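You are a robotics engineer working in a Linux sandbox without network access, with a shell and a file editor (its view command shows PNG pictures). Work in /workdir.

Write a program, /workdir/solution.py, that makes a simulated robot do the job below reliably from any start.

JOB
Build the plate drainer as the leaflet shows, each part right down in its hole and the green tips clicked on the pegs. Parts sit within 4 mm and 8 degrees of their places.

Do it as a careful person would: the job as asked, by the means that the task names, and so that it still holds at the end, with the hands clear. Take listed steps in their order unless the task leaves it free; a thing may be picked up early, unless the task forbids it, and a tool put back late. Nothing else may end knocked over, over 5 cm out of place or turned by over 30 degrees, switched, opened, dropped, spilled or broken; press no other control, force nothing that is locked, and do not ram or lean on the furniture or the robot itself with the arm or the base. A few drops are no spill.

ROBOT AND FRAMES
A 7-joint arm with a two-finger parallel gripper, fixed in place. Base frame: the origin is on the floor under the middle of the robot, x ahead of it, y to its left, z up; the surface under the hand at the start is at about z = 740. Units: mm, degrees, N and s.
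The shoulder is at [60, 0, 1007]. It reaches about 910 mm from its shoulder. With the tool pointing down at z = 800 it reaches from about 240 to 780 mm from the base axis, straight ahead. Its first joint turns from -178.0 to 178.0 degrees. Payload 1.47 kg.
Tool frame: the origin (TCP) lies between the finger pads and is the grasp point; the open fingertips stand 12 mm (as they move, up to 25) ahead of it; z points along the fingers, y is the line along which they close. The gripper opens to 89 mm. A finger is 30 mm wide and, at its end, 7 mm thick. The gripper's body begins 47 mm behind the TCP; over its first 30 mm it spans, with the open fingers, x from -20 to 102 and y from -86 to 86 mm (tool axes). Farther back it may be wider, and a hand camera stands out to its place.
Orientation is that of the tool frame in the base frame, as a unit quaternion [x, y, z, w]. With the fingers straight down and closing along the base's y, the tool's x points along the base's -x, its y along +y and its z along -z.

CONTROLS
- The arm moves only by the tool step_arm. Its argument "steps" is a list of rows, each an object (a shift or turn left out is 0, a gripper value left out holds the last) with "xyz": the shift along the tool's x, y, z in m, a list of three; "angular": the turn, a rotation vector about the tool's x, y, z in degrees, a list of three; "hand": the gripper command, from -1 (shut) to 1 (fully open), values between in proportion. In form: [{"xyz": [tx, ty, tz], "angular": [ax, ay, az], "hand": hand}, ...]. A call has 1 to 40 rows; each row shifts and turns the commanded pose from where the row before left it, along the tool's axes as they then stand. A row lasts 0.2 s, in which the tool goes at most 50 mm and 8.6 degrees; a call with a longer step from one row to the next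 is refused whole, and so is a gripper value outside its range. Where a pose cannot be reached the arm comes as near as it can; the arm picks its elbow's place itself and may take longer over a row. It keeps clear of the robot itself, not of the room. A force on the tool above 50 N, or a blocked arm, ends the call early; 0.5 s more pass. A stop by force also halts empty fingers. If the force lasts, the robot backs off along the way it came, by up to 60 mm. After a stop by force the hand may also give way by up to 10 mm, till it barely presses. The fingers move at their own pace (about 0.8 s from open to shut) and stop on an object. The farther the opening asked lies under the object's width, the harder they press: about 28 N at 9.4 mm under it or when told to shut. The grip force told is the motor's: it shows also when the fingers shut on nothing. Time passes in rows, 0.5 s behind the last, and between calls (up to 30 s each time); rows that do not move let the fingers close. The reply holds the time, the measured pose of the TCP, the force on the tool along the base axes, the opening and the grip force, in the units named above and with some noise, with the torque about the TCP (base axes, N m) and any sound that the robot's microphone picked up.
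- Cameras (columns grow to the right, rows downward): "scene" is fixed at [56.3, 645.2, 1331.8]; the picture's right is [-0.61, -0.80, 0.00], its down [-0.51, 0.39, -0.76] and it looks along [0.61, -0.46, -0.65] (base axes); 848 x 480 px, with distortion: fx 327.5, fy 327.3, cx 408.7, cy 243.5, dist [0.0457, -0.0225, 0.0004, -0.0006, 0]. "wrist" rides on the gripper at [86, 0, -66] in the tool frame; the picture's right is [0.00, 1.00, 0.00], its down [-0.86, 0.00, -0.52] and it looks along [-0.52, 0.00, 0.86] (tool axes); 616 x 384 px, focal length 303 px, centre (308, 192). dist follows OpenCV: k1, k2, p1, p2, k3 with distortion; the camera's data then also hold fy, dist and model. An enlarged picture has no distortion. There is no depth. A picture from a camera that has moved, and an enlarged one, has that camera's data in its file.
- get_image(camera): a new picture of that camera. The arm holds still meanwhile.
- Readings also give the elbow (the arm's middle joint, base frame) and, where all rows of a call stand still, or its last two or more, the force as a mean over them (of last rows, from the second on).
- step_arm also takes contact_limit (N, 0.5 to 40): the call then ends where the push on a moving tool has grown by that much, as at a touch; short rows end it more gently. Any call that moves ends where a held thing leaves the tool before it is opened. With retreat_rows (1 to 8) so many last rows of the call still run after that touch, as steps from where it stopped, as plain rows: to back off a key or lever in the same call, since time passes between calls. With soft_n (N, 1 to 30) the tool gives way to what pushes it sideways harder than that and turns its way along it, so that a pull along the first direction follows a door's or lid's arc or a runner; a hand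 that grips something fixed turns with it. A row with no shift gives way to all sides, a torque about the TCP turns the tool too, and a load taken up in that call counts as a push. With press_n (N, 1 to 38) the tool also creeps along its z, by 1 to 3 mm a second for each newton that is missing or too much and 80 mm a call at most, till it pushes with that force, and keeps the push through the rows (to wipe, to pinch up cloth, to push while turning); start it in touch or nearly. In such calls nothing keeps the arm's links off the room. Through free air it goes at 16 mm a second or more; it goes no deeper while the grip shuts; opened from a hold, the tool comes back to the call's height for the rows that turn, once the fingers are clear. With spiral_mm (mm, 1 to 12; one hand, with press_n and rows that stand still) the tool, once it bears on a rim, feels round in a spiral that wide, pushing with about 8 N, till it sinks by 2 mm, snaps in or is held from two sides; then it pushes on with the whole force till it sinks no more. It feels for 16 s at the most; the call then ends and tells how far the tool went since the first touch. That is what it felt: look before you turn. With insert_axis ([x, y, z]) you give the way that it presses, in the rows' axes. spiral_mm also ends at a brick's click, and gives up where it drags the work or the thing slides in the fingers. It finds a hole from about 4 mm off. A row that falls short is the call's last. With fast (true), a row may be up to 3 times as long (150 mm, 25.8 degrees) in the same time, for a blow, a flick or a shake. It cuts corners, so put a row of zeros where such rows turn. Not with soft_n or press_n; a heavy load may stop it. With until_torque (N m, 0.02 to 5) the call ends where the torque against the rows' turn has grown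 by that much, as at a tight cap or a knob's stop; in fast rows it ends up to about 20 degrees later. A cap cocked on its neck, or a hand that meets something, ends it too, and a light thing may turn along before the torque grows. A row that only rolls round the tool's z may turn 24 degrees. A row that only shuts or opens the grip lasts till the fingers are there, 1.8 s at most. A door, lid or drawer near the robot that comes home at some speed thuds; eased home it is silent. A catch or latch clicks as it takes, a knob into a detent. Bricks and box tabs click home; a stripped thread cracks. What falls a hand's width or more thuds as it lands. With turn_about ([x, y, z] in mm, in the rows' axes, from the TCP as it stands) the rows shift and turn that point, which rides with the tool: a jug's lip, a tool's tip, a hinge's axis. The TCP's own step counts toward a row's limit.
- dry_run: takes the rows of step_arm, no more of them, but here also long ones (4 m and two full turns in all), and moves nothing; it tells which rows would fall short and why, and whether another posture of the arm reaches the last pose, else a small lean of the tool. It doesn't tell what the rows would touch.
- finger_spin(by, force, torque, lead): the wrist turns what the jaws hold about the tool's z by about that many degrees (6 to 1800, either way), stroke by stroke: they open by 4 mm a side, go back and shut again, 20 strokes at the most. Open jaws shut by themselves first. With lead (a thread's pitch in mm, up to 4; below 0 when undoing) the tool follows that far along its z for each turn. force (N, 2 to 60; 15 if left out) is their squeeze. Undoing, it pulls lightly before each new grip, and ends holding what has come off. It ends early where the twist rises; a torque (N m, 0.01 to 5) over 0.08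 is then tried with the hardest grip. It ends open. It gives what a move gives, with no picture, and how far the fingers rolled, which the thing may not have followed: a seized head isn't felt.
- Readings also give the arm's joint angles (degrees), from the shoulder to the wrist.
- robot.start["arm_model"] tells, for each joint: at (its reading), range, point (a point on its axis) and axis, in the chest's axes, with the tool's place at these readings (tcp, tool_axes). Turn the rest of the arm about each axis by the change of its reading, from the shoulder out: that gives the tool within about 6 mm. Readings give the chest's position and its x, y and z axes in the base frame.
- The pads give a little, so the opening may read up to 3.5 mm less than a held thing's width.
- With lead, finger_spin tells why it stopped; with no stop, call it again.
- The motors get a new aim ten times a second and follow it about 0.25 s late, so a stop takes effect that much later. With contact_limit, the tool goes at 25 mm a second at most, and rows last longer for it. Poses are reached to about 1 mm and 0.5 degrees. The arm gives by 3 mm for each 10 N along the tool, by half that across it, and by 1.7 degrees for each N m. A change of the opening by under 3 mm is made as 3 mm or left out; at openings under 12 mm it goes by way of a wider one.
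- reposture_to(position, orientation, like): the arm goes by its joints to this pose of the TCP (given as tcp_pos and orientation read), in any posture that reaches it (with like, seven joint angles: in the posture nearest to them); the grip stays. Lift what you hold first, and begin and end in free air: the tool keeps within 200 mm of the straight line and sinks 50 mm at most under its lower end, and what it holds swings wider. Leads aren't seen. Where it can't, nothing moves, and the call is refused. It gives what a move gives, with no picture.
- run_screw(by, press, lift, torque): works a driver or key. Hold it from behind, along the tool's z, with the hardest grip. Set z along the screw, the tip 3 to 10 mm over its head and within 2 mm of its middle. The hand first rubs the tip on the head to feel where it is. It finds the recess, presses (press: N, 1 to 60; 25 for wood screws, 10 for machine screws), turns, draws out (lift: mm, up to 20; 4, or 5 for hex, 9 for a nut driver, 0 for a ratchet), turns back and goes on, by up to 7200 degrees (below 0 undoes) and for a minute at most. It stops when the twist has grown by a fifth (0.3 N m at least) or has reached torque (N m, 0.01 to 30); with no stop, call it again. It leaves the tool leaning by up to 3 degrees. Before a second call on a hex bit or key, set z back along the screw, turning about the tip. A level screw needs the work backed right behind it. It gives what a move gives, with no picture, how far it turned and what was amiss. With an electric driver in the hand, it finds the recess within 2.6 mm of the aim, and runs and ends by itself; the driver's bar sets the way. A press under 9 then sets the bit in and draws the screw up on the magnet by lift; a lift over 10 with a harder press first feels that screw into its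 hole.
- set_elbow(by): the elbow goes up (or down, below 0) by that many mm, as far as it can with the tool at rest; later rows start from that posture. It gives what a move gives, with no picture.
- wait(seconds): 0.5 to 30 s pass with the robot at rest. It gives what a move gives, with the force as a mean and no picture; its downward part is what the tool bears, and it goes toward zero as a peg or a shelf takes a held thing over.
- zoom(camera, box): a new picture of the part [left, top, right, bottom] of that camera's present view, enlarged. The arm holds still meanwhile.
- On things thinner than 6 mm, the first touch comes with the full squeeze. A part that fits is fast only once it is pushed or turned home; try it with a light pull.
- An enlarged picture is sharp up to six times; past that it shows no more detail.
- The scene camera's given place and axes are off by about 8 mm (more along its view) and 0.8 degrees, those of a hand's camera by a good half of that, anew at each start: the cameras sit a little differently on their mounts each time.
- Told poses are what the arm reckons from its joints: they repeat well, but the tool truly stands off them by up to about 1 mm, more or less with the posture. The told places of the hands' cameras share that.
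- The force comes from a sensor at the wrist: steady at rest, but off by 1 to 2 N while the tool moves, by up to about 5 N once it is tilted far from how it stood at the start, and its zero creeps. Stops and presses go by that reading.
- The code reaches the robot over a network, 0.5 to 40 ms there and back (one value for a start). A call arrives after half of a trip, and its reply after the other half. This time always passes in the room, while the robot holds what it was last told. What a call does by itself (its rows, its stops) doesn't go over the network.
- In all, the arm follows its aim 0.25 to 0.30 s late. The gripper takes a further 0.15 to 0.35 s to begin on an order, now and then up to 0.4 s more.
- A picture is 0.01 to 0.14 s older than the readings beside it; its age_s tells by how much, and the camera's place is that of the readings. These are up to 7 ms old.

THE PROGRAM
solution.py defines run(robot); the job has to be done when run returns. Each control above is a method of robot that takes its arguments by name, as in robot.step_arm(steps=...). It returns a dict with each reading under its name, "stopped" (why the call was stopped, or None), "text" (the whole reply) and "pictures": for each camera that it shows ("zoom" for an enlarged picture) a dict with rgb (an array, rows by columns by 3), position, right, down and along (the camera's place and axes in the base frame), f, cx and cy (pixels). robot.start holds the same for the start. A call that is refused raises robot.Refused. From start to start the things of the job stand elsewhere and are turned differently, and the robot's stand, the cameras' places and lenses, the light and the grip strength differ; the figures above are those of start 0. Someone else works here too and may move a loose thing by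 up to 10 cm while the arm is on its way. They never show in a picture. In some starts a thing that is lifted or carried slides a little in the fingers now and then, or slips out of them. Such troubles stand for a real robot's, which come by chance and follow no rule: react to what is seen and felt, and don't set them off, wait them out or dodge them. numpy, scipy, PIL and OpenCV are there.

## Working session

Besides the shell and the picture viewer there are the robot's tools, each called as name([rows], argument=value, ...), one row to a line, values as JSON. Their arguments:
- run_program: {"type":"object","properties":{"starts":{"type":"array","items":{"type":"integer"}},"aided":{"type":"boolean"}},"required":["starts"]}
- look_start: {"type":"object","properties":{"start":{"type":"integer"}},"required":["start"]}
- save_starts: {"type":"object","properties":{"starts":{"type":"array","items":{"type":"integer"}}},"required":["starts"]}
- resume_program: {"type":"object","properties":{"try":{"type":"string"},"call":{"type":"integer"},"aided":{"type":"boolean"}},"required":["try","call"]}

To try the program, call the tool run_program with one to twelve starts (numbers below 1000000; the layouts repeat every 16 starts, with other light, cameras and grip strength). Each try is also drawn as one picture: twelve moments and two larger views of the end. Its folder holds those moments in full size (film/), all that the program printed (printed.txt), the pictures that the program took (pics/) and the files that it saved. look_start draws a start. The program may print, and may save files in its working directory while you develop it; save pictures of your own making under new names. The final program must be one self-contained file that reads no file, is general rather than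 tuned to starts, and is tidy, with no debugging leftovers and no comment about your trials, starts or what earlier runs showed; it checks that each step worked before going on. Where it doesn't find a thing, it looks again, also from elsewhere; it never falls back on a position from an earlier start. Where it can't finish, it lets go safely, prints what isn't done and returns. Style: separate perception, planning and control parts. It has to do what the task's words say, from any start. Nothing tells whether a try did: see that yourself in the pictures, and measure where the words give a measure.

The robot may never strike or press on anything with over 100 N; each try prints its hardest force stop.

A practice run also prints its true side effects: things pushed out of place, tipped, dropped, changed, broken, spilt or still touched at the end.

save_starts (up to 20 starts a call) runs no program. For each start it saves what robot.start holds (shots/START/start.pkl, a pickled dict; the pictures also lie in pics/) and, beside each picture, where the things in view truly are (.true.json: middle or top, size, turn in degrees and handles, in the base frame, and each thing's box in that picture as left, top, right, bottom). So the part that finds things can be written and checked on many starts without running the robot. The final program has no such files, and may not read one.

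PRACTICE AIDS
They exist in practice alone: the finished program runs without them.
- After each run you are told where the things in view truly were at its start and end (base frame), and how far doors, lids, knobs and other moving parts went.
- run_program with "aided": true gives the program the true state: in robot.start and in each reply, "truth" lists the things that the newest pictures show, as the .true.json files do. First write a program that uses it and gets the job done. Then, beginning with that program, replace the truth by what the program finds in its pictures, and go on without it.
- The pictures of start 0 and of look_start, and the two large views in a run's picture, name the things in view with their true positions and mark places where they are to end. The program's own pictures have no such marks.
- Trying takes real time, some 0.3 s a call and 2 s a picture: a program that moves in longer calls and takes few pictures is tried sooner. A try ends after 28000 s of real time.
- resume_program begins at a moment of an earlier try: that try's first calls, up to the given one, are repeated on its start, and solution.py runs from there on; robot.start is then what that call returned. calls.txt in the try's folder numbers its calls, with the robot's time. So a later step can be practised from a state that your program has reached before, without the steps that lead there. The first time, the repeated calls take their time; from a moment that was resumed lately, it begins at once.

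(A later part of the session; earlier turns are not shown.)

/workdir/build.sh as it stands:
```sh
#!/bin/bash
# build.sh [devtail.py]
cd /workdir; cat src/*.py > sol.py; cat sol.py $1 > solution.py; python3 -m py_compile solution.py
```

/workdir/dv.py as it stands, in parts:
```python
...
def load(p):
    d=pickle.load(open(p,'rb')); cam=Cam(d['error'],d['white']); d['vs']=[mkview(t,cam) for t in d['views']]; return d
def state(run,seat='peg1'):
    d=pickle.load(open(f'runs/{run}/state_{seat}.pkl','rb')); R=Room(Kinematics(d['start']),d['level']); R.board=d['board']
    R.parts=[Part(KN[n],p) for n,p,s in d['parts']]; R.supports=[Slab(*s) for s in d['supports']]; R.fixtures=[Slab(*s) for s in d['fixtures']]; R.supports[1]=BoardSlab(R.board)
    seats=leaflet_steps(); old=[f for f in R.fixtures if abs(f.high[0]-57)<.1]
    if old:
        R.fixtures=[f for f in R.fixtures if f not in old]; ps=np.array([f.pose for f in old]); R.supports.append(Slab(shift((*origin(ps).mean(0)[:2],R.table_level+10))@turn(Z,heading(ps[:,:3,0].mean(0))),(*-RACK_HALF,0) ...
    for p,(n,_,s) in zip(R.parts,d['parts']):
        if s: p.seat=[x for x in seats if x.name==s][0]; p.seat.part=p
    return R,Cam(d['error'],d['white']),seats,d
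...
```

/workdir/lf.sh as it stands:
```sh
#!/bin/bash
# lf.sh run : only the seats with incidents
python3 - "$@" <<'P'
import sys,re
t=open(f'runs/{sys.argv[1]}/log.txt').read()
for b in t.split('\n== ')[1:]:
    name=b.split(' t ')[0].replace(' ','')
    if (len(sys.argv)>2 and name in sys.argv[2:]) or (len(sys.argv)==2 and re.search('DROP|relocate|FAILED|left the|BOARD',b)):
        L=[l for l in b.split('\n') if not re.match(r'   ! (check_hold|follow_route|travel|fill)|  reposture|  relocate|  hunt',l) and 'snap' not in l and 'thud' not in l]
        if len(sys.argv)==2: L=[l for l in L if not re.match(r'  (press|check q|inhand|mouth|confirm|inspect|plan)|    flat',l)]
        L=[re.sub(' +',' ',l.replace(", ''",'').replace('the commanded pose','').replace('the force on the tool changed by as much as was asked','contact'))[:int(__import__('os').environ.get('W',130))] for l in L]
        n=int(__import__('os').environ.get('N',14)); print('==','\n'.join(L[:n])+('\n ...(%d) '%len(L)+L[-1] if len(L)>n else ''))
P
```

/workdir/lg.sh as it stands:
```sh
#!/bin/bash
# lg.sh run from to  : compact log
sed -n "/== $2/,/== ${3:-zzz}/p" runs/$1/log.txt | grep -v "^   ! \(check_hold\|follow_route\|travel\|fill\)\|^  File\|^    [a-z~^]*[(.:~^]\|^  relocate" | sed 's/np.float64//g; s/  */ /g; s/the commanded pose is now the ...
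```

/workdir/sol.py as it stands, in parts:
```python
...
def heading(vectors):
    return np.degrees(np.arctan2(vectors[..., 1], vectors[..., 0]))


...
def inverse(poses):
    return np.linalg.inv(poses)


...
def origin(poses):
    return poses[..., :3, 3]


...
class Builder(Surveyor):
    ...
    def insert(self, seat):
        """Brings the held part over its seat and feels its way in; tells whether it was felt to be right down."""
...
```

run_program(starts=[160,161,162,163,164,165,166,167,168,169,170,171])

```text
start 160: the program ran to its end; ended at 814 s after 511 calls; force stops 0; side effects: none; picture: runs/042_start160/film.png
truly, at the start (base frame, mm): tall plate hoop middle [490.0, 559.0, 804.0], turned -90.0 degrees; tall plate hoop middle [490.0, 493.0, 804.0], turned -90.0 degrees; tall plate hoop middle [490.0, 460.0, 804.0], turned -90.0 degrees; tall plate hoop middle [490.0, 394.0, 804.0], turned -90.0 degrees; low saucer hoop middle [490.0, 522.0, 788.0], turned -90.0 degrees; low saucer hoop middle [490.0, 423.0, 788.0], turned -90.0 degrees; low saucer hoop middle [490.0, 357.0, 788.0], turned -90.0 degrees; glass peg middle [445.0, -80.0, 807.0], turned -90.0 degrees; glass peg middle [445.0, -136.0, 807.0], turned -90.0 degrees; glass peg middle [445.0, -192.0, 807.0], turned -90.0 degrees; glass peg middle [445.0, -248.0, 807.0], turned -90.0 degrees; cutlery pot middle [726.0, -226.0, 768.0], turned 90.0 degrees; pot drain insert middle [565.0, -230.0, 809.0], turned 33.0 degrees; peg tip middle [302.0, -67.0, 751.0], turned -9.0 degrees; peg tip middle [304.0, -163.0, 751.0], turned 109.0 degrees; peg tip middle [368.0, -226.0, 761.0], turned 91.0 degrees
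truly, at the end (base frame, mm): tall plate hoop middle [461.0, 200.0, 812.0], turned -90.0 degrees; tall plate hoop middle [461.0, 230.0, 812.0], turned -90.0 degrees; tall plate hoop middle [461.0, 260.0, 812.0], turned -90.0 degrees; tall plate hoop middle [461.0, 290.0, 812.0], turned -90.0 degrees; low saucer hoop middle [461.0, 110.0, 796.0], turned -90.0 degrees; low saucer hoop middle [461.0, 140.0, 796.0], turned -90.0 degrees; low saucer hoop middle [461.0, 170.0, 796.0], turned 90.0 degrees; glass peg middle [568.0, 265.0, 815.0], turned -54.0 degrees; glass peg middle [568.0, 185.0, 815.0], turned -50.0 degrees; glass peg middle [568.0, 105.0, 815.0], turned -44.0 degrees; glass peg middle [568.0, 25.0, 815.0], turned -54.0 degrees; cutlery pot middle [460.0, 29.0, 805.0], turned 37.0 degrees; pot drain insert middle [459.0, 29.0, 821.0], turned 62.0 degrees; peg tip middle [568.0, 265.0, 872.0], turned 82.0 degrees; peg tip middle [568.0, 185.0, 872.0], turned 158.0 degrees; peg tip middle [568.0, 105.0, 872.0], turned -135.0 degrees
The plate drainer is built.  insert {'relocate': 2, 'press 4 ': 13, 'press 7 ': 4, 'check q': 43, 'snap': 4}
cpu 89 calls 511

start 161: the program ran to its end; ended at 635 s after 406 calls; force stops 0; side effects: none; picture: runs/042_start161/film.png
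truly, at the start (base frame, mm): tall plate hoop middle [-13.0, 777.0, 804.0], turned -45.0 degrees; tall plate hoop middle [34.0, 730.0, 804.0], turned -45.0 degrees; tall plate hoop middle [57.0, 707.0, 804.0], turned -45.0 degrees; tall plate hoop middle [104.0, 660.0, 804.0], turned -45.0 degrees; low saucer hoop middle [13.0, 751.0, 788.0], turned -45.0 degrees; low saucer hoop middle [83.0, 681.0, 788.0], turned -45.0 degrees; low saucer hoop middle [129.0, 634.0, 788.0], turned -45.0 degrees; glass peg middle [407.0, 293.0, 807.0], turned -45.0 degrees; glass peg middle [446.0, 254.0, 807.0], turned -45.0 degrees; glass peg middle [486.0, 214.0, 807.0], turned -45.0 degrees; glass peg middle [525.0, 175.0, 807.0], turned -45.0 degrees; cutlery pot middle [607.0, 363.0, 797.0], turned 128.0 degrees; pot drain insert middle [547.0, 286.0, 809.0], turned -134.0 degrees; peg tip middle [273.0, 294.0, 761.0], turned 113.0 degrees; peg tip middle [349.0, 175.0, 761.0], turned -77.0 degrees; peg tip middle [457.0, 200.0, 761.0], turned -60.0 degrees
truly, at the end (base frame, mm): tall plate hoop middle [220.0, 503.0, 812.0], turned -45.0 degrees; tall plate hoop middle [198.0, 523.0, 812.0], turned -45.0 degrees; tall plate hoop middle [177.0, 545.0, 812.0], turned -45.0 degrees; tall plate hoop middle [156.0, 566.0, 812.0], turned -45.0 degrees; low saucer hoop middle [284.0, 439.0, 796.0], turned -45.0 degrees; low saucer hoop middle [261.0, 461.0, 796.0], turned -45.0 degrees; low saucer hoop middle [241.0, 481.0, 796.0], turned 135.0 degrees; glass peg middle [250.0, 624.0, 815.0], turned 44.0 degrees; glass peg middle [306.0, 568.0, 815.0], turned 75.0 degrees; glass peg middle [363.0, 511.0, 815.0], turned -13.0 degrees; glass peg middle [420.0, 454.0, 815.0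], turned -12.0 degrees; cutlery pot middle [339.0, 383.0, 805.0], turned -41.0 degrees; pot drain insert middle [339.0, 383.0, 821.0], turned -120.0 degrees; peg tip middle [250.0, 624.0, 872.0], turned -45.0 degrees; peg tip middle [306.0, 568.0, 872.0], turned 107.0 degrees; peg tip middle [363.0, 511.0, 872.0], turned 82.0 degrees
The plate drainer is built.  insert {'SHORT': 1, 'press 4 ': 13, 'press 7 ': 4, 'check q': 39, 'snap': 4}
cpu 42 calls 406

start 162: the program ran to its end; ended at 730 s after 500 calls; force stops 0; side effects: none; picture: runs/042_start162/film.png
truly, at the start (base frame, mm): tall plate hoop middle [-13.0, 777.0, 804.0], turned -45.0 degrees; tall plate hoop middle [34.0, 730.0, 804.0], turned -45.0 degrees; tall plate hoop middle [57.0, 707.0, 804.0], turned -45.0 degrees; tall plate hoop middle [104.0, 660.0, 804.0], turned -45.0 degrees; low saucer hoop middle [13.0, 751.0, 788.0], turned -45.0 degrees; low saucer hoop middle [83.0, 681.0, 788.0], turned -45.0 degrees; low saucer hoop middle [129.0, 634.0, 788.0], turned -45.0 degrees; glass peg middle [407.0, 293.0, 807.0], turned -45.0 degrees; glass peg middle [446.0, 254.0, 807.0], turned -45.0 degrees; glass peg middle [486.0, 214.0, 807.0], turned -45.0 degrees; glass peg middle [525.0, 175.0, 807.0], turned -45.0 degrees; cutlery pot middle [634.0, 343.0, 797.0], turned 55.0 degrees; pot drain insert middle [513.0, 387.0, 809.0], turned 32.0 degrees; peg tip middle [271.0, 258.0, 761.0], turned -117.0 degrees; peg tip middle [404.0, 216.0, 761.0], turned 19.0 degrees; peg tip middle [406.0, 74.0, 749.0], turned -42.0 degrees
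truly, at the end (base frame, mm): tall plate hoop middle [220.0, 502.0, 812.0], turned -45.0 degrees; tall plate hoop middle [199.0, 523.0, 812.0], turned -45.0 degrees; tall plate hoop middle [178.0, 545.0, 812.0], turned -45.0 degrees; tall plate hoop middle [156.0, 566.0, 812.0], turned -45.0 degrees; low saucer hoop middle [283.0, 438.0, 796.0], turned -45.0 degrees; low saucer hoop middle [260.0, 461.0, 796.0], turned -45.0 degrees; low saucer hoop middle [241.0, 481.0, 796.0], turned 135.0 degrees; glass peg middle [250.0, 625.0, 815.0], turned 137.0 degrees; glass peg middle [306.0, 568.0, 815.0], turned -13.0 degrees; glass peg middle [363.0, 511.0, 815.0], turned 152.0 degrees; cutlery pot middle [341.0, 382.0, 805.0], turned -31.0 degrees; pot drain insert middle [340.0, 381.0, 821.0], turned 108.0 degrees; peg tip middle [250.0, 625.0, 872.0], turned -13.0 degrees; peg tip middle [306.0, 568.0, 871.0], turned 138.0 degrees; peg tip middle [419.0, 455.0, 872.0], turned -121.0 degrees; peg tip middle [363.0, 511.0, 871.0], turned -123.0 degrees
The plate drainer is built.  insert {'press 4 ': 14, 'press 7 ': 4, 'check q': 51, 'snap': 4}
cpu 55 calls 500

start 163: the program ran to its end; ended at 706 s after 491 calls; force stops 0; side effects: none; picture: runs/042_start163/film.png
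truly, at the start (base frame, mm): tall plate hoop middle [128.0, 635.0, 804.0], turned -45.0 degrees; tall plate hoop middle [175.0, 589.0, 804.0], turned -45.0 degrees; tall plate hoop middle [198.0, 565.0, 804.0], turned -45.0 degrees; tall plate hoop middle [245.0, 519.0, 804.0], turned -45.0 degrees; low saucer hoop middle [154.0, 610.0, 788.0], turned -45.0 degrees; low saucer hoop middle [224.0, 540.0, 788.0], turned -45.0 degrees; low saucer hoop middle [271.0, 493.0, 788.0], turned -45.0 degrees; glass peg middle [548.0, 152.0, 807.0], turned -45.0 degrees; glass peg middle [588.0, 112.0, 807.0], turned -45.0 degrees; glass peg middle [627.0, 73.0, 807.0], turned -45.0 degrees; glass peg middle [667.0, 33.0, 807.0], turned -45.0 degrees; cutlery pot middle [854.0, 239.0, 768.0], turned 127.0 degrees; pot drain insert middle [662.0, 194.0, 809.0], turned 133.0 degrees; peg tip middle [552.0, 100.0, 761.0], turned 32.0 degrees; peg tip middle [501.0, 23.0, 761.0], turned 26.0 degrees; peg tip middle [519.0, -39.0, 749.0], turned -41.0 degrees
truly, at the end (base frame, mm): tall plate hoop middle [362.0, 361.0, 812.0], turned -45.0 degrees; tall plate hoop middle [340.0, 382.0, 812.0], turned -45.0 degrees; tall plate hoop middle [318.0, 404.0, 812.0], turned -45.0 degrees; tall plate hoop middle [297.0, 425.0, 812.0], turned -45.0 degrees; low saucer hoop middle [425.0, 298.0, 796.0], turned -45.0 degrees; low saucer hoop middle [404.0, 319.0, 796.0], turned -45.0 degrees; low saucer hoop middle [383.0, 340.0, 796.0], turned 135.0 degrees; glass peg middle [391.0, 483.0, 815.0], turned -75.0 degrees; glass peg middle [448.0, 427.0, 815.0], turned -147.0 degrees; glass peg middle [504.0, 370.0, 815.0], turned -108.0 degrees; glass peg middle [561.0, 313.0,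 815.0], turned 90.0 degrees; cutlery pot middle [482.0, 241.0, 805.0], turned -74.0 degrees; pot drain insert middle [481.0, 240.0, 821.0], turned -166.0 degrees; peg tip middle [391.0, 483.0, 872.0], turned 58.0 degrees; peg tip middle [448.0, 427.0, 872.0], turned 16.0 degrees; peg tip middle [561.0, 313.0, 872.0], turned 146.0 degrees
The plate drainer is built.  insert {'press 4 ': 13, 'press 7 ': 4, 'check q': 49, 'snap': 4}
cpu 55 calls 491

start 164: the program ran to its end; ended at 811 s after 481 calls; force stops 0; side effects: none; picture: runs/042_start164/film.png
truly, at the start (base frame, mm): tall plate hoop middle [93.0, 671.0, 804.0], turned -45.0 degrees; tall plate hoop middle [140.0, 624.0, 804.0], turned -45.0 degrees; tall plate hoop middle [163.0, 601.0, 804.0], turned -45.0 degrees; tall plate hoop middle [210.0, 554.0, 804.0], turned -45.0 degrees; low saucer hoop middle [119.0, 645.0, 788.0], turned -45.0 degrees; low saucer hoop middle [189.0, 575.0, 788.0], turned -45.0 degrees; low saucer hoop middle [235.0, 528.0, 788.0], turned -45.0 degrees; glass peg middle [513.0, 187.0, 807.0], turned -45.0 degrees; glass peg middle [552.0, 148.0, 807.0], turned -45.0 degrees; glass peg middle [592.0, 108.0, 807.0], turned -45.0 degrees; glass peg middle [631.0, 69.0, 807.0], turned -45.0 degrees; cutlery pot middle [592.0, 261.0, 797.0], turned 106.0 degrees; pot drain insert middle [720.0, 246.0, 809.0], turned -57.0 degrees; peg tip middle [398.0, 101.0, 751.0], turned 157.0 degrees; peg tip middle [499.0, 107.0, 761.0], turned -98.0 degrees; peg tip middle [501.0, -4.0, 749.0], turned -53.0 degrees
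truly, at the end (base frame, mm): tall plate hoop middle [326.0, 397.0, 812.0], turned -45.0 degrees; tall plate hoop middle [304.0, 418.0, 812.0], turned -45.0 degrees; tall plate hoop middle [284.0, 439.0, 812.0], turned -45.0 degrees; tall plate hoop middle [262.0, 461.0, 812.0], turned -45.0 degrees; low saucer hoop middle [389.0, 332.0, 796.0], turned -45.0 degrees; low saucer hoop middle [367.0, 355.0, 796.0], turned -45.0 degrees; low saucer hoop middle [347.0, 375.0, 796.0], turned 135.0 degrees; glass peg middle [356.0, 519.0, 815.0], turned -47.0 degrees; glass peg middle [412.0, 462.0, 815.0], turned 105.0 degrees; glass peg middle [469.0, 405.0, 815.0], turned -87.0 degrees; glass peg middle [526.0, 348.0, 815.0], turned 95.0 degrees; cutlery pot middle [446.0, 276.0, 805.0], turned -160.0 degrees; pot drain insert middle [446.0, 275.0, 821.0], turned 46.0 degrees; peg tip middle [356.0, 519.0, 872.0], turned 165.0 degrees; peg tip middle [412.0, 462.0, 872.0], turned -80.0 degrees; peg tip middle [526.0, 349.0, 872.0], turned -165.0 degrees
The plate drainer is built.  insert {'relocate': 1, 'press 4 ': 14, 'press 7 ': 4, 'check q': 39, 'snap': 4, 'left the': 1}
cpu 129 calls 481

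start 165: the program ran to its end; ended at 635 s after 416 calls; force stops 0; side effects: none; picture: runs/042_start165/film.png
truly, at the start (base frame, mm): tall plate hoop middle [440.0, 558.0, 804.0], turned -90.0 degrees; tall plate hoop middle [440.0, 492.0, 804.0], turned -90.0 degrees; tall plate hoop middle [440.0, 459.0, 804.0], turned -90.0 degrees; tall plate hoop middle [440.0, 393.0, 804.0], turned -90.0 degrees; low saucer hoop middle [440.0, 522.0, 788.0], turned -90.0 degrees; low saucer hoop middle [440.0, 423.0, 788.0], turned -90.0 degrees; low saucer hoop middle [440.0, 357.0, 788.0], turned -90.0 degrees; glass peg middle [395.0, -80.0, 807.0], turned -90.0 degrees; glass peg middle [395.0, -136.0, 807.0], turned -90.0 degrees; glass peg middle [395.0, -192.0, 807.0], turned -90.0 degrees; glass peg middle [395.0, -248.0, 807.0], turned -90.0 degrees; cutlery pot middle [507.0, -186.0, 797.0], turned 89.0 degrees; pot drain insert middle [594.0, -136.0, 809.0], turned -162.0 degrees; peg tip middle [312.0, 0.0, 761.0], turned 146.0 degrees; peg tip middle [357.0, -101.0, 761.0], turned 135.0 degrees; peg tip middle [272.0, -202.0, 761.0], turned -18.0 degrees
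truly, at the end (base frame, mm): tall plate hoop middle [410.0, 200.0, 812.0], turned -90.0 degrees; tall plate hoop middle [411.0, 229.0, 812.0], turned -90.0 degrees; tall plate hoop middle [411.0, 260.0, 812.0], turned -90.0 degrees; tall plate hoop middle [411.0, 290.0, 812.0], turned -90.0 degrees; low saucer hoop middle [410.0, 140.0, 796.0], turned -90.0 degrees; low saucer hoop middle [411.0, 110.0, 796.0], turned -90.0 degrees; low saucer hoop middle [411.0, 170.0, 796.0], turned 90.0 degrees; glass peg middle [518.0, 265.0, 815.0], turned -5.0 degrees; glass peg middle [518.0, 185.0, 815.0], turned -44.0 degrees; glass peg middle [518.0, 104.0, 815.0], turned -42.0 degrees; glass peg middle [518.0, 25.0, 815.0], turned -59.0 degrees; cutlery pot middle [409.0, 30.0, 805.0], turned 35.0 degrees; pot drain insert middle [408.0, 30.0, 821.0], turned -9.0 degrees; peg tip middle [518.0, 265.0, 872.0], turned -178.0 degrees; peg tip middle [518.0, 185.0, 871.0], turned 162.0 degrees; peg tip middle [518.0, 104.0, 872.0], turned 106.0 degrees
The plate drainer is built.  insert {'relocate': 1, 'press 4 ': 13, 'press 7 ': 4, 'check q': 37, 'snap': 4}
cpu 52 calls 416

start 166: the program ran to its end; ended at 714 s after 450 calls; force stops 0; side effects: none; picture: runs/042_start166/film.png
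truly, at the start (base frame, mm): tall plate hoop middle [22.0, 741.0, 804.0], turned -45.0 degrees; tall plate hoop middle [69.0, 695.0, 804.0], turned -45.0 degrees; tall plate hoop middle [92.0, 671.0, 804.0], turned -45.0 degrees; tall plate hoop middle [139.0, 625.0, 804.0], turned -45.0 degrees; low saucer hoop middle [48.0, 716.0, 788.0], turned -45.0 degrees; low saucer hoop middle [118.0, 646.0, 788.0], turned -45.0 degrees; low saucer hoop middle [165.0, 599.0, 788.0], turned -45.0 degrees; glass peg middle [442.0, 258.0, 807.0], turned -45.0 degrees; glass peg middle [482.0, 218.0, 807.0], turned -45.0 degrees; glass peg middle [521.0, 179.0, 807.0], turned -45.0 degrees; glass peg middle [561.0, 139.0, 807.0], turned -45.0 degrees; cutlery pot middle [565.0, 306.0, 797.0], turned -150.0 degrees; pot drain insert middle [696.0, 432.0, 756.0], turned 130.0 degrees; peg tip middle [345.0, 238.0, 761.0], turned -74.0 degrees; peg tip middle [409.0, 126.0, 761.0], turned 70.0 degrees; peg tip middle [495.0, 158.0, 761.0], turned 49.0 degrees
truly, at the end (base frame, mm): tall plate hoop middle [255.0, 467.0, 812.0], turned -45.0 degrees; tall plate hoop middle [233.0, 488.0, 812.0], turned -45.0 degrees; tall plate hoop middle [213.0, 509.0, 812.0], turned -45.0 degrees; tall plate hoop middle [192.0, 531.0, 812.0], turned -45.0 degrees; low saucer hoop middle [318.0, 403.0, 796.0], turned -45.0 degrees; low saucer hoop middle [297.0, 424.0, 796.0], turned -45.0 degrees; low saucer hoop middle [275.0, 446.0, 796.0], turned 135.0 degrees; glass peg middle [342.0, 533.0, 815.0], turned 28.0 degrees; glass peg middle [398.0, 476.0, 815.0], turned 31.0 degrees; glass peg middle [454.0, 419.0, 815.0], turned 105.0 degrees; cutlery pot middle [375.0, 346.0, 805.0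], turned 167.0 degrees; pot drain insert middle [374.0, 346.0, 821.0], turned 27.0 degrees; peg tip middle [285.0, 589.0, 872.0], turned 0.0 degrees; peg tip middle [342.0, 533.0, 872.0], turned -78.0 degrees; peg tip middle [398.0, 476.0, 872.0], turned 85.0 degrees; peg tip middle [454.0, 419.0, 871.0], turned -156.0 degrees
The plate drainer is built.  insert {'press 4 ': 13, 'press 7 ': 4, 'check q': 43, 'snap': 4}
cpu 102 calls 450

start 167: the program ran to its end; ended at 1190 s after 580 calls; force stops 0; side effects: none; picture: runs/042_start167/film.png
truly, at the start (base frame, mm): tall plate hoop middle [22.0, 741.0, 804.0], turned -45.0 degrees; tall plate hoop middle [69.0, 695.0, 804.0], turned -45.0 degrees; tall plate hoop middle [92.0, 671.0, 804.0], turned -45.0 degrees; tall plate hoop middle [139.0, 625.0, 804.0], turned -45.0 degrees; low saucer hoop middle [48.0, 716.0, 788.0], turned -45.0 degrees; low saucer hoop middle [118.0, 646.0, 788.0], turned -45.0 degrees; low saucer hoop middle [165.0, 599.0, 788.0], turned -45.0 degrees; glass peg middle [442.0, 258.0, 807.0], turned -45.0 degrees; glass peg middle [482.0, 218.0, 807.0], turned -45.0 degrees; glass peg middle [521.0, 179.0, 807.0], turned -45.0 degrees; glass peg middle [561.0, 139.0, 807.0], turned -45.0 degrees; cutlery pot middle [514.0, 302.0, 797.0], turned -38.0 degrees; pot drain insert middle [625.0, 304.0, 809.0], turned 119.0 degrees; peg tip middle [312.0, 257.0, 761.0], turned 86.0 degrees; peg tip middle [425.0, 210.0, 761.0], turned -124.0 degrees; peg tip middle [507.0, 135.0, 761.0], turned -102.0 degrees
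truly, at the end (base frame, mm): tall plate hoop middle [255.0, 467.0, 812.0], turned -45.0 degrees; tall plate hoop middle [234.0, 489.0, 812.0], turned -45.0 degrees; tall plate hoop middle [212.0, 509.0, 812.0], turned -45.0 degrees; tall plate hoop middle [192.0, 531.0, 812.0], turned -45.0 degrees; low saucer hoop middle [318.0, 403.0, 796.0], turned 135.0 degrees; low saucer hoop middle [297.0, 424.0, 796.0], turned -45.0 degrees; low saucer hoop middle [276.0, 445.0, 796.0], turned 135.0 degrees; glass peg middle [285.0, 589.0, 815.0], turned 177.0 degrees; glass peg middle [454.0, 420.0, 815.0], turned -60.0 degrees; cutlery pot middle [375.0, 346.0, 805.0], turned -92.0 degrees; pot drain insert middle [375.0, 346.0, 821.0], turned 138.0 degrees; peg tip middle [285.0, 589.0, 872.0], turned 13.0 degrees; peg tip middle [341.0, 533.0, 872.0], turned 112.0 degrees; peg tip middle [398.0, 476.0, 872.0], turned -131.0 degrees; peg tip middle [454.0, 420.0, 872.0], turned -111.0 degrees; drainer base middle [322.0, 456.0, 763.0], turned -45.0 degrees
The plate drainer is built.  insert {'relocate': 6, 'press 4 ': 13, 'press 7 ': 4, 'check q': 39, 'snap': 4, 'left the': 1}
cpu 435 calls 580

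start 168: the program ran to its end; ended at 631 s after 447 calls; force stops 0; side effects: none; picture: runs/042_start168/film.png
truly, at the start (base frame, mm): tall plate hoop middle [93.0, 741.0, 804.0], turned -45.0 degrees; tall plate hoop middle [140.0, 695.0, 804.0], turned -45.0 degrees; tall plate hoop middle [163.0, 671.0, 804.0], turned -45.0 degrees; tall plate hoop middle [210.0, 625.0, 804.0], turned -45.0 degrees; low saucer hoop middle [119.0, 716.0, 788.0], turned -45.0 degrees; low saucer hoop middle [189.0, 646.0, 788.0], turned -45.0 degrees; low saucer hoop middle [235.0, 599.0, 788.0], turned -45.0 degrees; glass peg middle [513.0, 258.0, 807.0], turned -45.0 degrees; glass peg middle [552.0, 218.0, 807.0], turned -45.0 degrees; glass peg middle [592.0, 179.0, 807.0], turned -45.0 degrees; glass peg middle [631.0, 139.0, 807.0], turned -45.0 degrees; cutlery pot middle [651.0, 354.0, 797.0], turned 13.0 degrees; pot drain insert middle [736.0, 306.0, 809.0], turned -1.0 degrees; peg tip middle [451.0, 236.0, 761.0], turned -35.0 degrees; peg tip middle [507.0, 190.0, 761.0], turned -63.0 degrees; peg tip middle [523.0, 97.0, 761.0], turned 73.0 degrees
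truly, at the end (base frame, mm): tall plate hoop middle [326.0, 467.0, 812.0], turned -45.0 degrees; tall plate hoop middle [304.0, 488.0, 812.0], turned -45.0 degrees; tall plate hoop middle [284.0, 509.0, 812.0], turned -45.0 degrees; tall plate hoop middle [262.0, 531.0, 812.0], turned -45.0 degrees; low saucer hoop middle [389.0, 404.0, 796.0], turned -45.0 degrees; low saucer hoop middle [368.0, 425.0, 796.0], turned -45.0 degrees; low saucer hoop middle [346.0, 445.0, 796.0], turned 135.0 degrees; glass peg middle [356.0, 589.0, 815.0], turned 37.0 degrees; glass peg middle [412.0, 533.0, 815.0], turned -31.0 degrees; glass peg middle [469.0, 476.0, 815.0], turned 15.0 degrees; glass peg middle [525.0, 420.0, 815.0], turned -121.0 degrees; cutlery pot middle [445.0, 346.0, 805.0], turned -14.0 degrees; pot drain insert middle [444.0, 346.0, 821.0], turned 24.0 degrees; peg tip middle [356.0, 589.0, 872.0], turned 76.0 degrees; peg tip middle [412.0, 533.0, 871.0], turned -48.0 degrees; peg tip middle [469.0, 476.0, 871.0], turned -11.0 degrees
The plate drainer is built.  insert {'press 4 ': 13, 'press 7 ': 4, 'check q': 47, 'snap': 4}
cpu 47 calls 447

start 169: the program ran to its end; ended at 729 s after 514 calls; force stops 0; side effects: none; picture: runs/042_start169/film.png
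truly, at the start (base frame, mm): tall plate hoop middle [-13.0, 777.0, 804.0], turned -45.0 degrees; tall plate hoop middle [34.0, 730.0, 804.0], turned -45.0 degrees; tall plate hoop middle [57.0, 707.0, 804.0], turned -45.0 degrees; tall plate hoop middle [104.0, 660.0, 804.0], turned -45.0 degrees; low saucer hoop middle [13.0, 751.0, 788.0], turned -45.0 degrees; low saucer hoop middle [83.0, 681.0, 788.0], turned -45.0 degrees; low saucer hoop middle [129.0, 634.0, 788.0], turned -45.0 degrees; glass peg middle [407.0, 293.0, 807.0], turned -45.0 degrees; glass peg middle [446.0, 254.0, 807.0], turned -45.0 degrees; glass peg middle [486.0, 214.0, 807.0], turned -45.0 degrees; glass peg middle [525.0, 175.0, 807.0], turned -45.0 degrees; cutlery pot middle [527.0, 405.0, 797.0], turned -13.0 degrees; pot drain insert middle [580.0, 290.0, 809.0], turned -45.0 degrees; peg tip middle [274.0, 267.0, 761.0], turned -48.0 degrees; peg tip middle [327.0, 175.0, 751.0], turned 91.0 degrees; peg tip middle [450.0, 200.0, 761.0], turned -139.0 degrees
truly, at the end (base frame, mm): tall plate hoop middle [220.0, 503.0, 812.0], turned -45.0 degrees; tall plate hoop middle [198.0, 524.0, 812.0], turned -45.0 degrees; tall plate hoop middle [177.0, 545.0, 812.0], turned -46.0 degrees; tall plate hoop middle [156.0, 566.0, 812.0], turned -45.0 degrees; low saucer hoop middle [261.0, 461.0, 796.0], turned -45.0 degrees; low saucer hoop middle [241.0, 481.0, 796.0], turned -45.0 degrees; low saucer hoop middle [284.0, 439.0, 796.0], turned -45.0 degrees; glass peg middle [249.0, 624.0, 815.0], turned 19.0 degrees; glass peg middle [306.0, 568.0, 815.0], turned 0.0 degrees; glass peg middle [363.0, 511.0, 815.0], turned -15.0 degrees; glass peg middle [419.0, 455.0, 815.0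], turned 74.0 degrees; cutlery pot middle [340.0, 382.0, 805.0], turned 21.0 degrees; pot drain insert middle [339.0, 381.0, 821.0], turned -91.0 degrees; peg tip middle [249.0, 624.0, 872.0], turned -109.0 degrees; peg tip middle [306.0, 568.0, 871.0], turned 45.0 degrees; peg tip middle [363.0, 511.0, 872.0], turned -162.0 degrees
The plate drainer is built.  insert {'press 4 ': 13, 'press 7 ': 4, 'check q': 57, 'snap': 4}
cpu 55 calls 514

start 170: the program ran to its end; ended at 718 s after 449 calls; force stops 0; side effects: none; picture: runs/042_start170/film.png
truly, at the start (base frame, mm): tall plate hoop middle [93.0, 741.0, 804.0], turned -45.0 degrees; tall plate hoop middle [140.0, 695.0, 804.0], turned -45.0 degrees; tall plate hoop middle [163.0, 671.0, 804.0], turned -45.0 degrees; tall plate hoop middle [210.0, 625.0, 804.0], turned -45.0 degrees; low saucer hoop middle [119.0, 716.0, 788.0], turned -45.0 degrees; low saucer hoop middle [189.0, 646.0, 788.0], turned -45.0 degrees; low saucer hoop middle [235.0, 599.0, 788.0], turned -45.0 degrees; glass peg middle [513.0, 258.0, 807.0], turned -45.0 degrees; glass peg middle [552.0, 218.0, 807.0], turned -45.0 degrees; glass peg middle [592.0, 179.0, 807.0], turned -45.0 degrees; glass peg middle [631.0, 139.0, 807.0], turned -45.0 degrees; cutlery pot middle [615.0, 325.0, 797.0], turned -45.0 degrees; pot drain insert middle [765.0, 445.0, 756.0], turned -46.0 degrees; peg tip middle [417.0, 197.0, 761.0], turned 140.0 degrees; peg tip middle [474.0, 116.0, 761.0], turned 119.0 degrees; peg tip middle [520.0, 87.0, 761.0], turned -166.0 degrees
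truly, at the end (base frame, mm): tall plate hoop middle [326.0, 467.0, 812.0], turned -45.0 degrees; tall plate hoop middle [305.0, 488.0, 812.0], turned -45.0 degrees; tall plate hoop middle [284.0, 509.0, 812.0], turned -45.0 degrees; tall plate hoop middle [262.0, 531.0, 812.0], turned -45.0 degrees; low saucer hoop middle [390.0, 403.0, 796.0], turned -45.0 degrees; low saucer hoop middle [368.0, 425.0, 796.0], turned -45.0 degrees; low saucer hoop middle [347.0, 446.0, 796.0], turned 135.0 degrees; glass peg middle [412.0, 533.0, 815.0], turned -5.0 degrees; glass peg middle [469.0, 476.0, 815.0], turned 164.0 degrees; glass peg middle [525.0, 420.0, 815.0], turned -5.0 degrees; cutlery pot middle [445.0, 346.0, 805.0], turned -162.0 degrees; pot drain insert middle [445.0, 345.0, 821.0], turned 66.0 degrees; peg tip middle [356.0, 590.0, 872.0], turned -10.0 degrees; peg tip middle [412.0, 533.0, 872.0], turned 0.0 degrees; peg tip middle [469.0, 476.0, 872.0], turned -135.0 degrees; peg tip middle [525.0, 420.0, 871.0], turned -78.0 degrees
The plate drainer is built.  insert {'press 4 ': 13, 'press 7 ': 4, 'check q': 43, 'snap': 4}
cpu 81 calls 449

start 171: the program ran to its end; ended at 710 s after 464 calls; force stops 0; side effects: none; picture: runs/042_start171/film.png
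truly, at the start (base frame, mm): tall plate hoop middle [164.0, 671.0, 804.0], turned -45.0 degrees; tall plate hoop middle [210.0, 624.0, 804.0], turned -45.0 degrees; tall plate hoop middle [234.0, 601.0, 804.0], turned -45.0 degrees; tall plate hoop middle [280.0, 554.0, 804.0], turned -45.0 degrees; low saucer hoop middle [190.0, 645.0, 788.0], turned -45.0 degrees; low saucer hoop middle [260.0, 575.0, 788.0], turned -45.0 degrees; low saucer hoop middle [306.0, 528.0, 788.0], turned -45.0 degrees; glass peg middle [583.0, 187.0, 807.0], turned -45.0 degrees; glass peg middle [623.0, 148.0, 807.0], turned -45.0 degrees; glass peg middle [663.0, 108.0, 807.0], turned -45.0 degrees; glass peg middle [702.0, 69.0, 807.0], turned -45.0 degrees; cutlery pot middle [634.0, 252.0, 797.0], turned -133.0 degrees; pot drain insert middle [730.0, 158.0, 809.0], turned 161.0 degrees; peg tip middle [427.0, 123.0, 749.0], turned -47.0 degrees; peg tip middle [547.0, 49.0, 761.0], turned 67.0 degrees; peg tip middle [622.0, 29.0, 761.0], turned 133.0 degrees
truly, at the end (base frame, mm): tall plate hoop middle [397.0, 396.0, 812.0], turned -45.0 degrees; tall plate hoop middle [375.0, 418.0, 812.0], turned -45.0 degrees; tall plate hoop middle [354.0, 439.0, 812.0], turned -45.0 degrees; tall plate hoop middle [332.0, 460.0, 812.0], turned -45.0 degrees; low saucer hoop middle [460.0, 333.0, 796.0], turned -45.0 degrees; low saucer hoop middle [438.0, 355.0, 796.0], turned -45.0 degrees; low saucer hoop middle [418.0, 375.0, 796.0], turned 135.0 degrees; glass peg middle [426.0, 519.0, 815.0], turned -120.0 degrees; glass peg middle [483.0, 462.0, 815.0], turned -16.0 degrees; glass peg middle [540.0, 405.0, 815.0], turned -20.0 degrees; glass peg middle [597.0, 349.0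, 815.0], turned -26.0 degrees; cutlery pot middle [517.0, 276.0, 805.0], turned 106.0 degrees; pot drain insert middle [516.0, 276.0, 821.0], turned 175.0 degrees; peg tip middle [597.0, 349.0, 872.0], turned 163.0 degrees; peg tip middle [426.0, 519.0, 872.0], turned -120.0 degrees; peg tip middle [483.0, 462.0, 872.0], turned 43.0 degrees
The plate drainer is built.  insert {'relocate': 1, 'press 4 ': 14, 'press 7 ': 4, 'check q': 41, 'snap': 4, 'left the': 1}
cpu 58 calls 464
```

```bash
cd /workdir; cp tmp/final_041.py solution.py; N=60 W=150 ./lf.sh 042_start167; for s in 160 164 165 171; do echo "--- $s"; N=12 ./lf.sh 042_start$s; done
```

```text
== hoop 7 t 502.2 # 348
 #358 516.2 ['stopped in row 3: the held thing left the tool; is now the measured one'] [52.3, 713.2, 989.0] [-0.3, -0.5, -0.7] 0.0
 ! try_travel Lost('the low hoop was lost')
 strays 5 [(1.07, 87, 515, -33, 89), (0.25, 98, 499, -4, 143), (0.24, 59, 470, -3, 143)]
 -> low hoop [ 87. 515. -33.] 90 missing 0 
 no plan
 strays 5 [(1.17, 85, 514, -32, 88), (0.47, 52, 498, -5, 162), (0.33, 50, 484, 3, 160)]
 -> low hoop [ 86. 515. -33.] 90 missing 0 
 no plan
 strays 5 [(1.17, 86, 515, -33, 88), (0.47, 51, 496, -4, 160), (0.33, 61, 482, -3, 150)]
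 -> low hoop [ 87. 515. -33.] 90 missing 0 
 no plan
 strays 5 [(1.17, 86, 515, -33, 88), (0.46, 51, 496, -4, 160), (0.31, 42, 478, 7, 154, 'X')]
 -> low hoop [ 86. 515. -33.] 90 missing 0 
 no plan
 strays 5 [(1.17, 86, 515, -33, 88), (0.47, 50, 497, -3, 161), (0.33, 61, 482, -5, 148)]
 -> low hoop [ 86. 515. -33.] 90 missing 0 
 no plan
 strays 5 [(1.17, 86, 515, -34, 88), (0.45, 49, 495, -3, 159), (0.33, 61, 480, -3, 150)]
 -> low hoop [ 86. 515. -33.] 90 missing 0 
--- 160
== tip 2 t 204.1 # 127
 #132 215.1 ["stopped in row 4: contact; now lies on the row's line, as far along as the tool got"] [306.9, -163.3, 778.2] [-0.4, 
 ! take Lost('the tip was lost')
 strays 3 [(0.84, 68, 114, 97, 61, 'X'), (0.84, 76, 128, 95, 69, 'X'), (0.82, -130, -371, -15, 0, 'X')]
 -> tip [-195. -308. -25.] 0 missing 0 
 #155 262.9 ["stopped in row 5: contact; now lies on the row's line, as far along as the tool got"] [307.1, -163.9, 778.4] [-0.7, 
 ! take Lost('the tip was lost')
 strays 3 [(0.91, -131, -373, -15, 1, 'X'), (0.89, -195, -309, -25, 1), (0.86, -203, -426, -26, 89, 'X')]
 -> tip [-195. -309. -25.] 1 missing 0 
--- 164
== hoop 3 t 380.8 # 251
 #258 390.8 ['stopped in row 3: the held thing left the tool; is now the measured one'] [130.8, 632.5, 899.8] [-0.1, 0.5, -0.5] 0.
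 strays 5 [(0.59, 10, 357, 21, 88), (0.39, 10, 371, 18, 95, 'X'), (0.14, -2, 102, 52, 104, 'X')]
 -> tall hoop [ 10. 356. 24.] 89 missing 0 
--- 165
== tip 3 t 228.3 # 151
 ! take Lost('the tip was lost')
 strays 3 [(0.93, -130, -392, -16, 1, 'X'), (0.89, 70, 46, 94, 44, 'X'), (0.89, -94, -310, -15, 0)]
 -> tip [ -94. -310. -15.] 1 missing 0 
--- 171
== tip 1 t 170.9 # 109
 #117 186.8 ['stopped in row 8: the held thing left the tool; is now the measured one'] [501.1, 235.3, 858.3] [-0.7, 0.4, -0.1] 0.
 ! try_travel Lost('the tip was lost')
 strays 3 [(0.88, -211, -160, -27, 89, 'X'), (0.79, -114, -186, -16, 0), (0.16, -108, -172, 11, 1, 'X')]
 -> tip [-114. -186. -15.] 1 missing 0 
```

```bash
cd /workdir && W=170 ./lg.sh 042_start160 'tip 2' 'tip 3' | head -30; W=170 ./lg.sh 042_start167 'hoop 7' 'pot' | tail -22; ls runs/042_start160 | grep tip2; ls runs/042_start167 | grep hoop7 | grep pkl
```

```text
== tip 2 t 204.1 # 127
 plan 2.3 lean 15 twist 27 grasp 9 stop None cpu 1.7
 confirm q 0.73 moved [ 0.76 -0.28 0. ] tilt 0.2
 #132 215.1 ["stopped in row 4: the force on the tool changed by as much as was asked; the commanded pose now lies on the row's line, as far along as the tool got"] [306.
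 ! take Lost('the tip was lost')
 hunt tip [-195. -309. -36.]
 strays 3 [(0.84, 68, 114, 97, 61, 'X'), (0.84, 76, 128, 95, 69, 'X'), (0.82, -130, -371, -15, 0, 'X')]
 inspect 0.75 [-195. -308. -25.] [-0. 0. 1.] 
 -> tip [-195. -308. -25.] 0 missing 0 
 plan 4.4 lean 15 twist -150 grasp 12 stop None cpu 2.9
 reposture [42.6, -27.4, -62.6] -> [-35.2, -9.1, -1.2]
 confirm q 0.98 moved [ 0.14 -1.45 0.09] tilt 0.4
 #155 262.9 ["stopped in row 5: the force on the tool changed by as much as was asked; the commanded pose now lies on the row's line, as far along as the tool got"] [307.
 ! take Lost('the tip was lost')
 hunt tip [-195. -309. -36.]
 strays 3 [(0.91, -131, -373, -15, 1, 'X'), (0.89, -195, -309, -25, 1, ''), (0.86, -203, -426, -26, 89, 'X')]
 inspect 0.71 [-195. -309. -25.] [-0.01 0.01 1. ] 
 -> tip [-195. -309. -25.] 1 missing 0 
 plan 5.2 lean 15 twist -1 grasp 47 stop None cpu 3.1
 confirm q 0.74 moved [-0.39 0.38 0.22] tilt 0.8
 inhand q 0.93 foot [-0.16 0.52 -0.08] rot [-1.23 -0.88 0.33] w 16.7
 mouth q 0.97 [-2.69 1.27 0.02] tilt 0.6
 press 7 #185 from [[-1.1, 0.0, 1.5]] to [[1.2, 1.7, -5.8]] F [0.0, -0.2, 6.5] dt 4.3
 press 14 #186 from [[1.2, 1.7, -5.8]] to [[2.6, 1.9, -7.8]] F [0.2, 0.0, 13.7] dt 2.2
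 #187 319.1 ['heard: snap'] [569.6, 185.7, 901.0] [0.4, -0.5, 16.2] 18.9
 press 17 #187 from [[2.6, 1.9, -7.8]] to [[3.9, 1.9, -11.9]] F [0.4, -0.5, 16.2] dt 2.2
 press 2.6 #188 from [[3.9, 1.9, -11.9]] to [[0.1, -0.1, -11.5]] F [0.7, 0.1, 2.7] dt 1.9
 check q 0.71 off [0.29 0.31 0.18] tilt 0.2
 check q 0.94 off [2.98 0.92 3.58] tilt 1.4
== tip 3 t 323.8 # 191
 -> low hoop [ 86. 515. -33.] 90 missing 0 
 no plan
 hunt low hoop [117. 538. -33.]
 strays 5 [(1.17, 86, 515, -34, 88, ''), (0.45, 49, 495, -3, 159, ''), (0.33, 61, 480, -3, 150, '')]
 inspect 1.16 [ 86. 515. -33.] [-0.8 -0.6 0. ] 
 -> low hoop [ 86. 515. -33.] 90 missing 0 
 plan 16.7 lean 45 twist -8 grasp 48 stop [-128. 229. -14.] cpu 12.1
 confirm q 1.12 moved [ 1.04 -0.36 0. ] tilt 90.0
 inhand q 0.93 foot [-4.15 -1.23 0.85] rot [ 0.27 -0.69 -0.08] w 5.9
 press 2.5 #497 from [[-48.7, 179.4, -7.9], [7.6, 236.2, -8.1]] to [[-48.3, 179.5, -26.4], [8.1, 236.1, -26.5]] F [-0.5, -1.3, 2.3] dt 6.2
 inspect 1.12 [-126. 229. -23.] [-0.7 0.72 -0. ] 
 plan 7.9 lean 30 twist 89 grasp 65 stop None cpu 8.8
 confirm q 1.03 moved [-3.05 -0.28 0. ] tilt 90.0
 inhand q 0.89 foot [1.73 0.28 7.15] rot [ 6.98 0.17 -3.92] w 5.9
 inhand q 0.91 foot [ 0.69 -0.17 0.48] rot [ 0.26 -0.07 0.02] w 5.9
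 mouth q 0.64 [ 0.16 -0.04 0.25] tilt 0.0
 press 4 #525 from [[-0.3, -0.1, 2.6], [-0.3, 0.3, 2.7]] to [[-0.5, 0.2, -5.9], [-0.5, 0.6, -5.8]] F [-0.8, -0.9, -1.7] dt 2.1
 press 8 #526 from [[-0.5, 0.2, -5.9], [-0.5, 0.6, -5.8]] to [[0.1, 1.0, -19.5], [0.1, 1.5, -19.1]] F [-1.6, -2.2, 6.9] dt 2.7
 press 2.6 #527 from [[0.1, 1.0, -19.5], [0.1, 1.5, -19.1]] to [[0.2, 0.4, -19.4], [0.2, 0.7, -19.2]] F [-1.3, -1.0, 1.6] dt 2.0
 check q 0.90 off [-0.3 -0.05 -0.12] tilt 0.8
 check q 0.91 off [-0.23 0.11 -0.56] tilt 0.6
== pot t 1115.7 # 530
o016_tip2_pick.pkl
o016_tip2_pick0.jpg
o017_tip2_hunt.pkl
o017_tip2_hunt0.jpg
o017_tip2_hunt1.jpg
o017_tip2_hunt2.jpg
o018_tip2_inspect.pkl
o018_tip2_inspect0.jpg
o018_tip2_inspect1.jpg
o019_tip2_pick.pkl
o019_tip2_pick0.jpg
o020_tip2_hunt.pkl
o020_tip2_hunt0.jpg
o020_tip2_hunt1.jpg
o020_tip2_hunt2.jpg
o021_tip2_inspect.pkl
o021_tip2_inspect0.jpg
o021_tip2_inspect1.jpg
o022_tip2_pick.pkl
o022_tip2_pick0.jpg
o023_tip2_seat.pkl
o023_tip2_seat0.jpg
o024_tip2_check.pkl
o024_tip2_check0.jpg
state_tip2.pkl
o047_hoop7_pick.pkl
o048_hoop7_hunt.pkl
o049_hoop7_inspect.pkl
o050_hoop7_hunt.pkl
o051_hoop7_inspect.pkl
o052_hoop7_hunt.pkl
o053_hoop7_inspect.pkl
o054_hoop7_hunt.pkl
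o055_hoop7_inspect.pkl
o056_hoop7_hunt.pkl
o057_hoop7_inspect.pkl
o058_hoop7_hunt.pkl
o059_hoop7_inspect.pkl
o060_hoop7_pick.pkl
o061_hoop7_inspect.pkl
o062_hoop7_pick.pkl
o063_hoop7_seat.pkl
o064_hoop7_check.pkl
state_hoop7.pkl
```

```bash
cd /workdir && python3 - <<'P'
from PIL import Image
r='runs/042_start160/'
fs=['o016_tip2_pick0.jpg','o018_tip2_inspect0.jpg','o019_tip2_pick0.jpg','o017_tip2_hunt0.jpg']
S=Image.new('RGB',(1232,768))
for i,f in enumerate(fs): S.paste(Image.open(r+f).resize((616,384)),(i%2*616,i//2*384))
S.save('tmp/m.png')
import pickle
t=pickle.load(open(r+'trace.pkl','rb'))
for n,seat,k,x in t:
    if n in (131,132,154,155,176,177,178): print(n,x['tcp_pos'],x['orientation'],x['wrist_force'],x['torque'],x['width'],x['joint angles'],x['elbow'])
P
```

```text
131 [315.5, -164.7, 812.1] [0.99, -0.06, -0.129, -0.006] [0.1, -0.3, 0.0] [0.04, 0.03, 0.0] 36.0 [15.2, -7.0, -45.0, 149.4, -13.9, 50.2, -11.7] [71.0, -36.0, 1302.2]
132 [306.9, -163.3, 778.2] [0.99, -0.06, -0.129, -0.007] [-0.4, -0.5, 1.8] [0.09, 0.04, 0.01] 36.0 [15.2, -0.8, -45.6, 152.2, -9.6, 42.3, -15.4] [101.9, -28.0, 1300.0]
154 [316.1, -165.1, 812.3] [0.031, 0.991, 0.005, -0.129] [0.0, -0.4, 0.2] [0.05, 0.0, 0.0] 36.0 [-44.7, -5.2, 15.8, 149.7, -6.4, 49.0, 159.2] [86.8, -6.0, 1303.0]
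155 [307.1, -163.9, 778.4] [0.032, 0.99, 0.004, -0.135] [-0.7, -0.2, 1.8] [0.1, 0.05, 0.02] 36.0 [-45.0, -0.3, 15.3, 151.9, -9.9, 42.7, 162.1] [105.1, -25.0, 1300.1]
176 [303.7, -163.6, 780.7] [0.946, -0.299, -0.118, -0.037] [0.1, -0.8, 0.0] [0.12, 0.03, -0.01] 36.0 [-31.5, -1.0, -2.5, 152.1, 0.3, 43.1, 0.8] [98.9, -27.1, 1301.0]
177 [303.7, -163.6, 780.8] [0.946, -0.299, -0.118, -0.037] [0.1, -0.9, 0.3] [0.12, 0.01, -0.01] 16.7 [-31.5, -1.1, -2.5, 152.1, 0.3, 43.1, 0.8] [98.9, -27.1, 1301.0]
178 [304.3, -163.8, 810.7] [0.946, -0.299, -0.118, -0.037] [-0.1, -0.5, 0.0] [0.08, 0.01, 0.0] 16.7 [-31.4, -6.2, -2.6, 151.0, 0.0, 49.4, 1.1] [75.9, -13.0, 1304.0]
```

View /workdir/tmp/m.png

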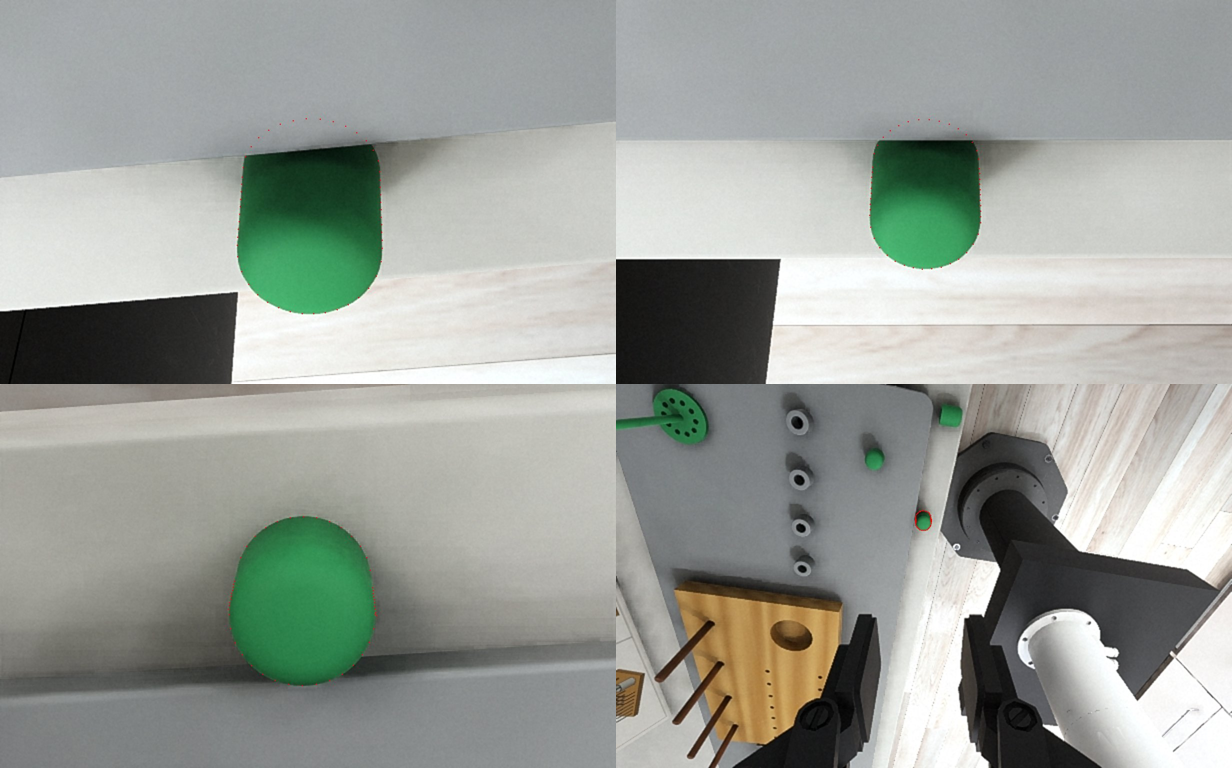

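```bash
cd /workdir && cat > tmp/t201.py <<'P'
from dv import *
rows=[]
for r in sorted(glob.glob('runs/04[02]_start*')+glob.glob('runs/03[68]_start*'),key=lambda r:(int(r[-3:])%16,r)):
    d=pickle.load(open(r+'/state_peg1.pkl','rb'))
    m=inverse(d['board'])@d['supports'][0][0]
    rows.append((int(r[-3:])%16,r[-3:],*origin(m)[:2].round(0),round(heading(m[:3,0]),1)))
for L in range(16): print(L,[x[1:] for x in rows if x[0]==L].__repr__().replace('np.float64',''))
P
./build.sh; python3 -c "import sys; sys.path.insert(0,'.'); exec(open('tmp/t201.py').read())"
```

```text
0 [('112', (-20.0), (0.0), (-0.0)), ('128', (-20.0), (1.0), (-0.0)), ('144', (-19.0), (-0.0), (0.1)), ('160', (-18.0), (-2.0), (-0.1))]
1 [('113', (-20.0), (-0.0), (-0.0)), ('129', (-20.0), (-1.0), (0.0)), ('145', (-20.0), (1.0), (0.1)), ('161', (-20.0), (1.0), (0.0))]
2 [('114', (-20.0), (1.0), (0.0)), ('130', (-20.0), (2.0), (0.0)), ('146', (-20.0), (-0.0), (-0.0)), ('162', (-20.0), (1.0), (0.0))]
3 [('115', (-20.0), (1.0), (-0.2)), ('131', (-19.0), (0.0), (-0.0)), ('147', (-19.0), (-0.0), (-0.2)), ('163', (-19.0), (-8.0), (-0.3))]
4 [('116', (-20.0), (1.0), (-0.0)), ('132', (-20.0), (-1.0), (-0.1)), ('164', (-20.0), (2.0), (-0.1))]
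5 [('117', (-19.0), (-0.0), (0.0)), ('133', (-20.0), (2.0), (-0.1)), ('165', (-20.0), (2.0), (-0.0))]
6 [('118', (-20.0), (1.0), (0.0)), ('134', (-20.0), (-0.0), (0.0)), ('166', (-20.0), (1.0), (-0.0))]
7 [('119', (-20.0), (1.0), (-0.0)), ('135', (-20.0), (-2.0), (-0.0)), ('167', (-20.0), (1.0), (-0.0))]
8 [('120', (-19.0), (-0.0), (0.1)), ('136', (-20.0), (0.0), (0.0)), ('168', (-20.0), (1.0), (-0.1))]
9 [('121', (-20.0), (-0.0), (0.0)), ('137', (-20.0), (2.0), (0.0)), ('169', (-20.0), (-1.0), (0.0))]
10 [('122', (-19.0), (-0.0), (0.0)), ('138', (-19.0), (-1.0), (-0.0)), ('170', (-20.0), (-2.0), (-0.0))]
11 [('123', (-20.0), (-1.0), (0.0)), ('139', (-19.0), (1.0), (-0.1)), ('171', (-20.0), (0.0), (-0.0))]
12 [('124', (-20.0), (1.0), (-0.0)), ('140', (-20.0), (-1.0), (0.0))]
13 [('125', (-19.0), (-1.0), (0.1)), ('141', (-19.0), (-1.0), (0.0))]
14 [('126', (-19.0), (2.0), (-0.1)), ('142', (-20.0), (2.0), (0.0))]
15 [('127', (-20.0), (0.0), (-0.0)), ('143', (-20.0), (-1.0), (-0.1))]
```

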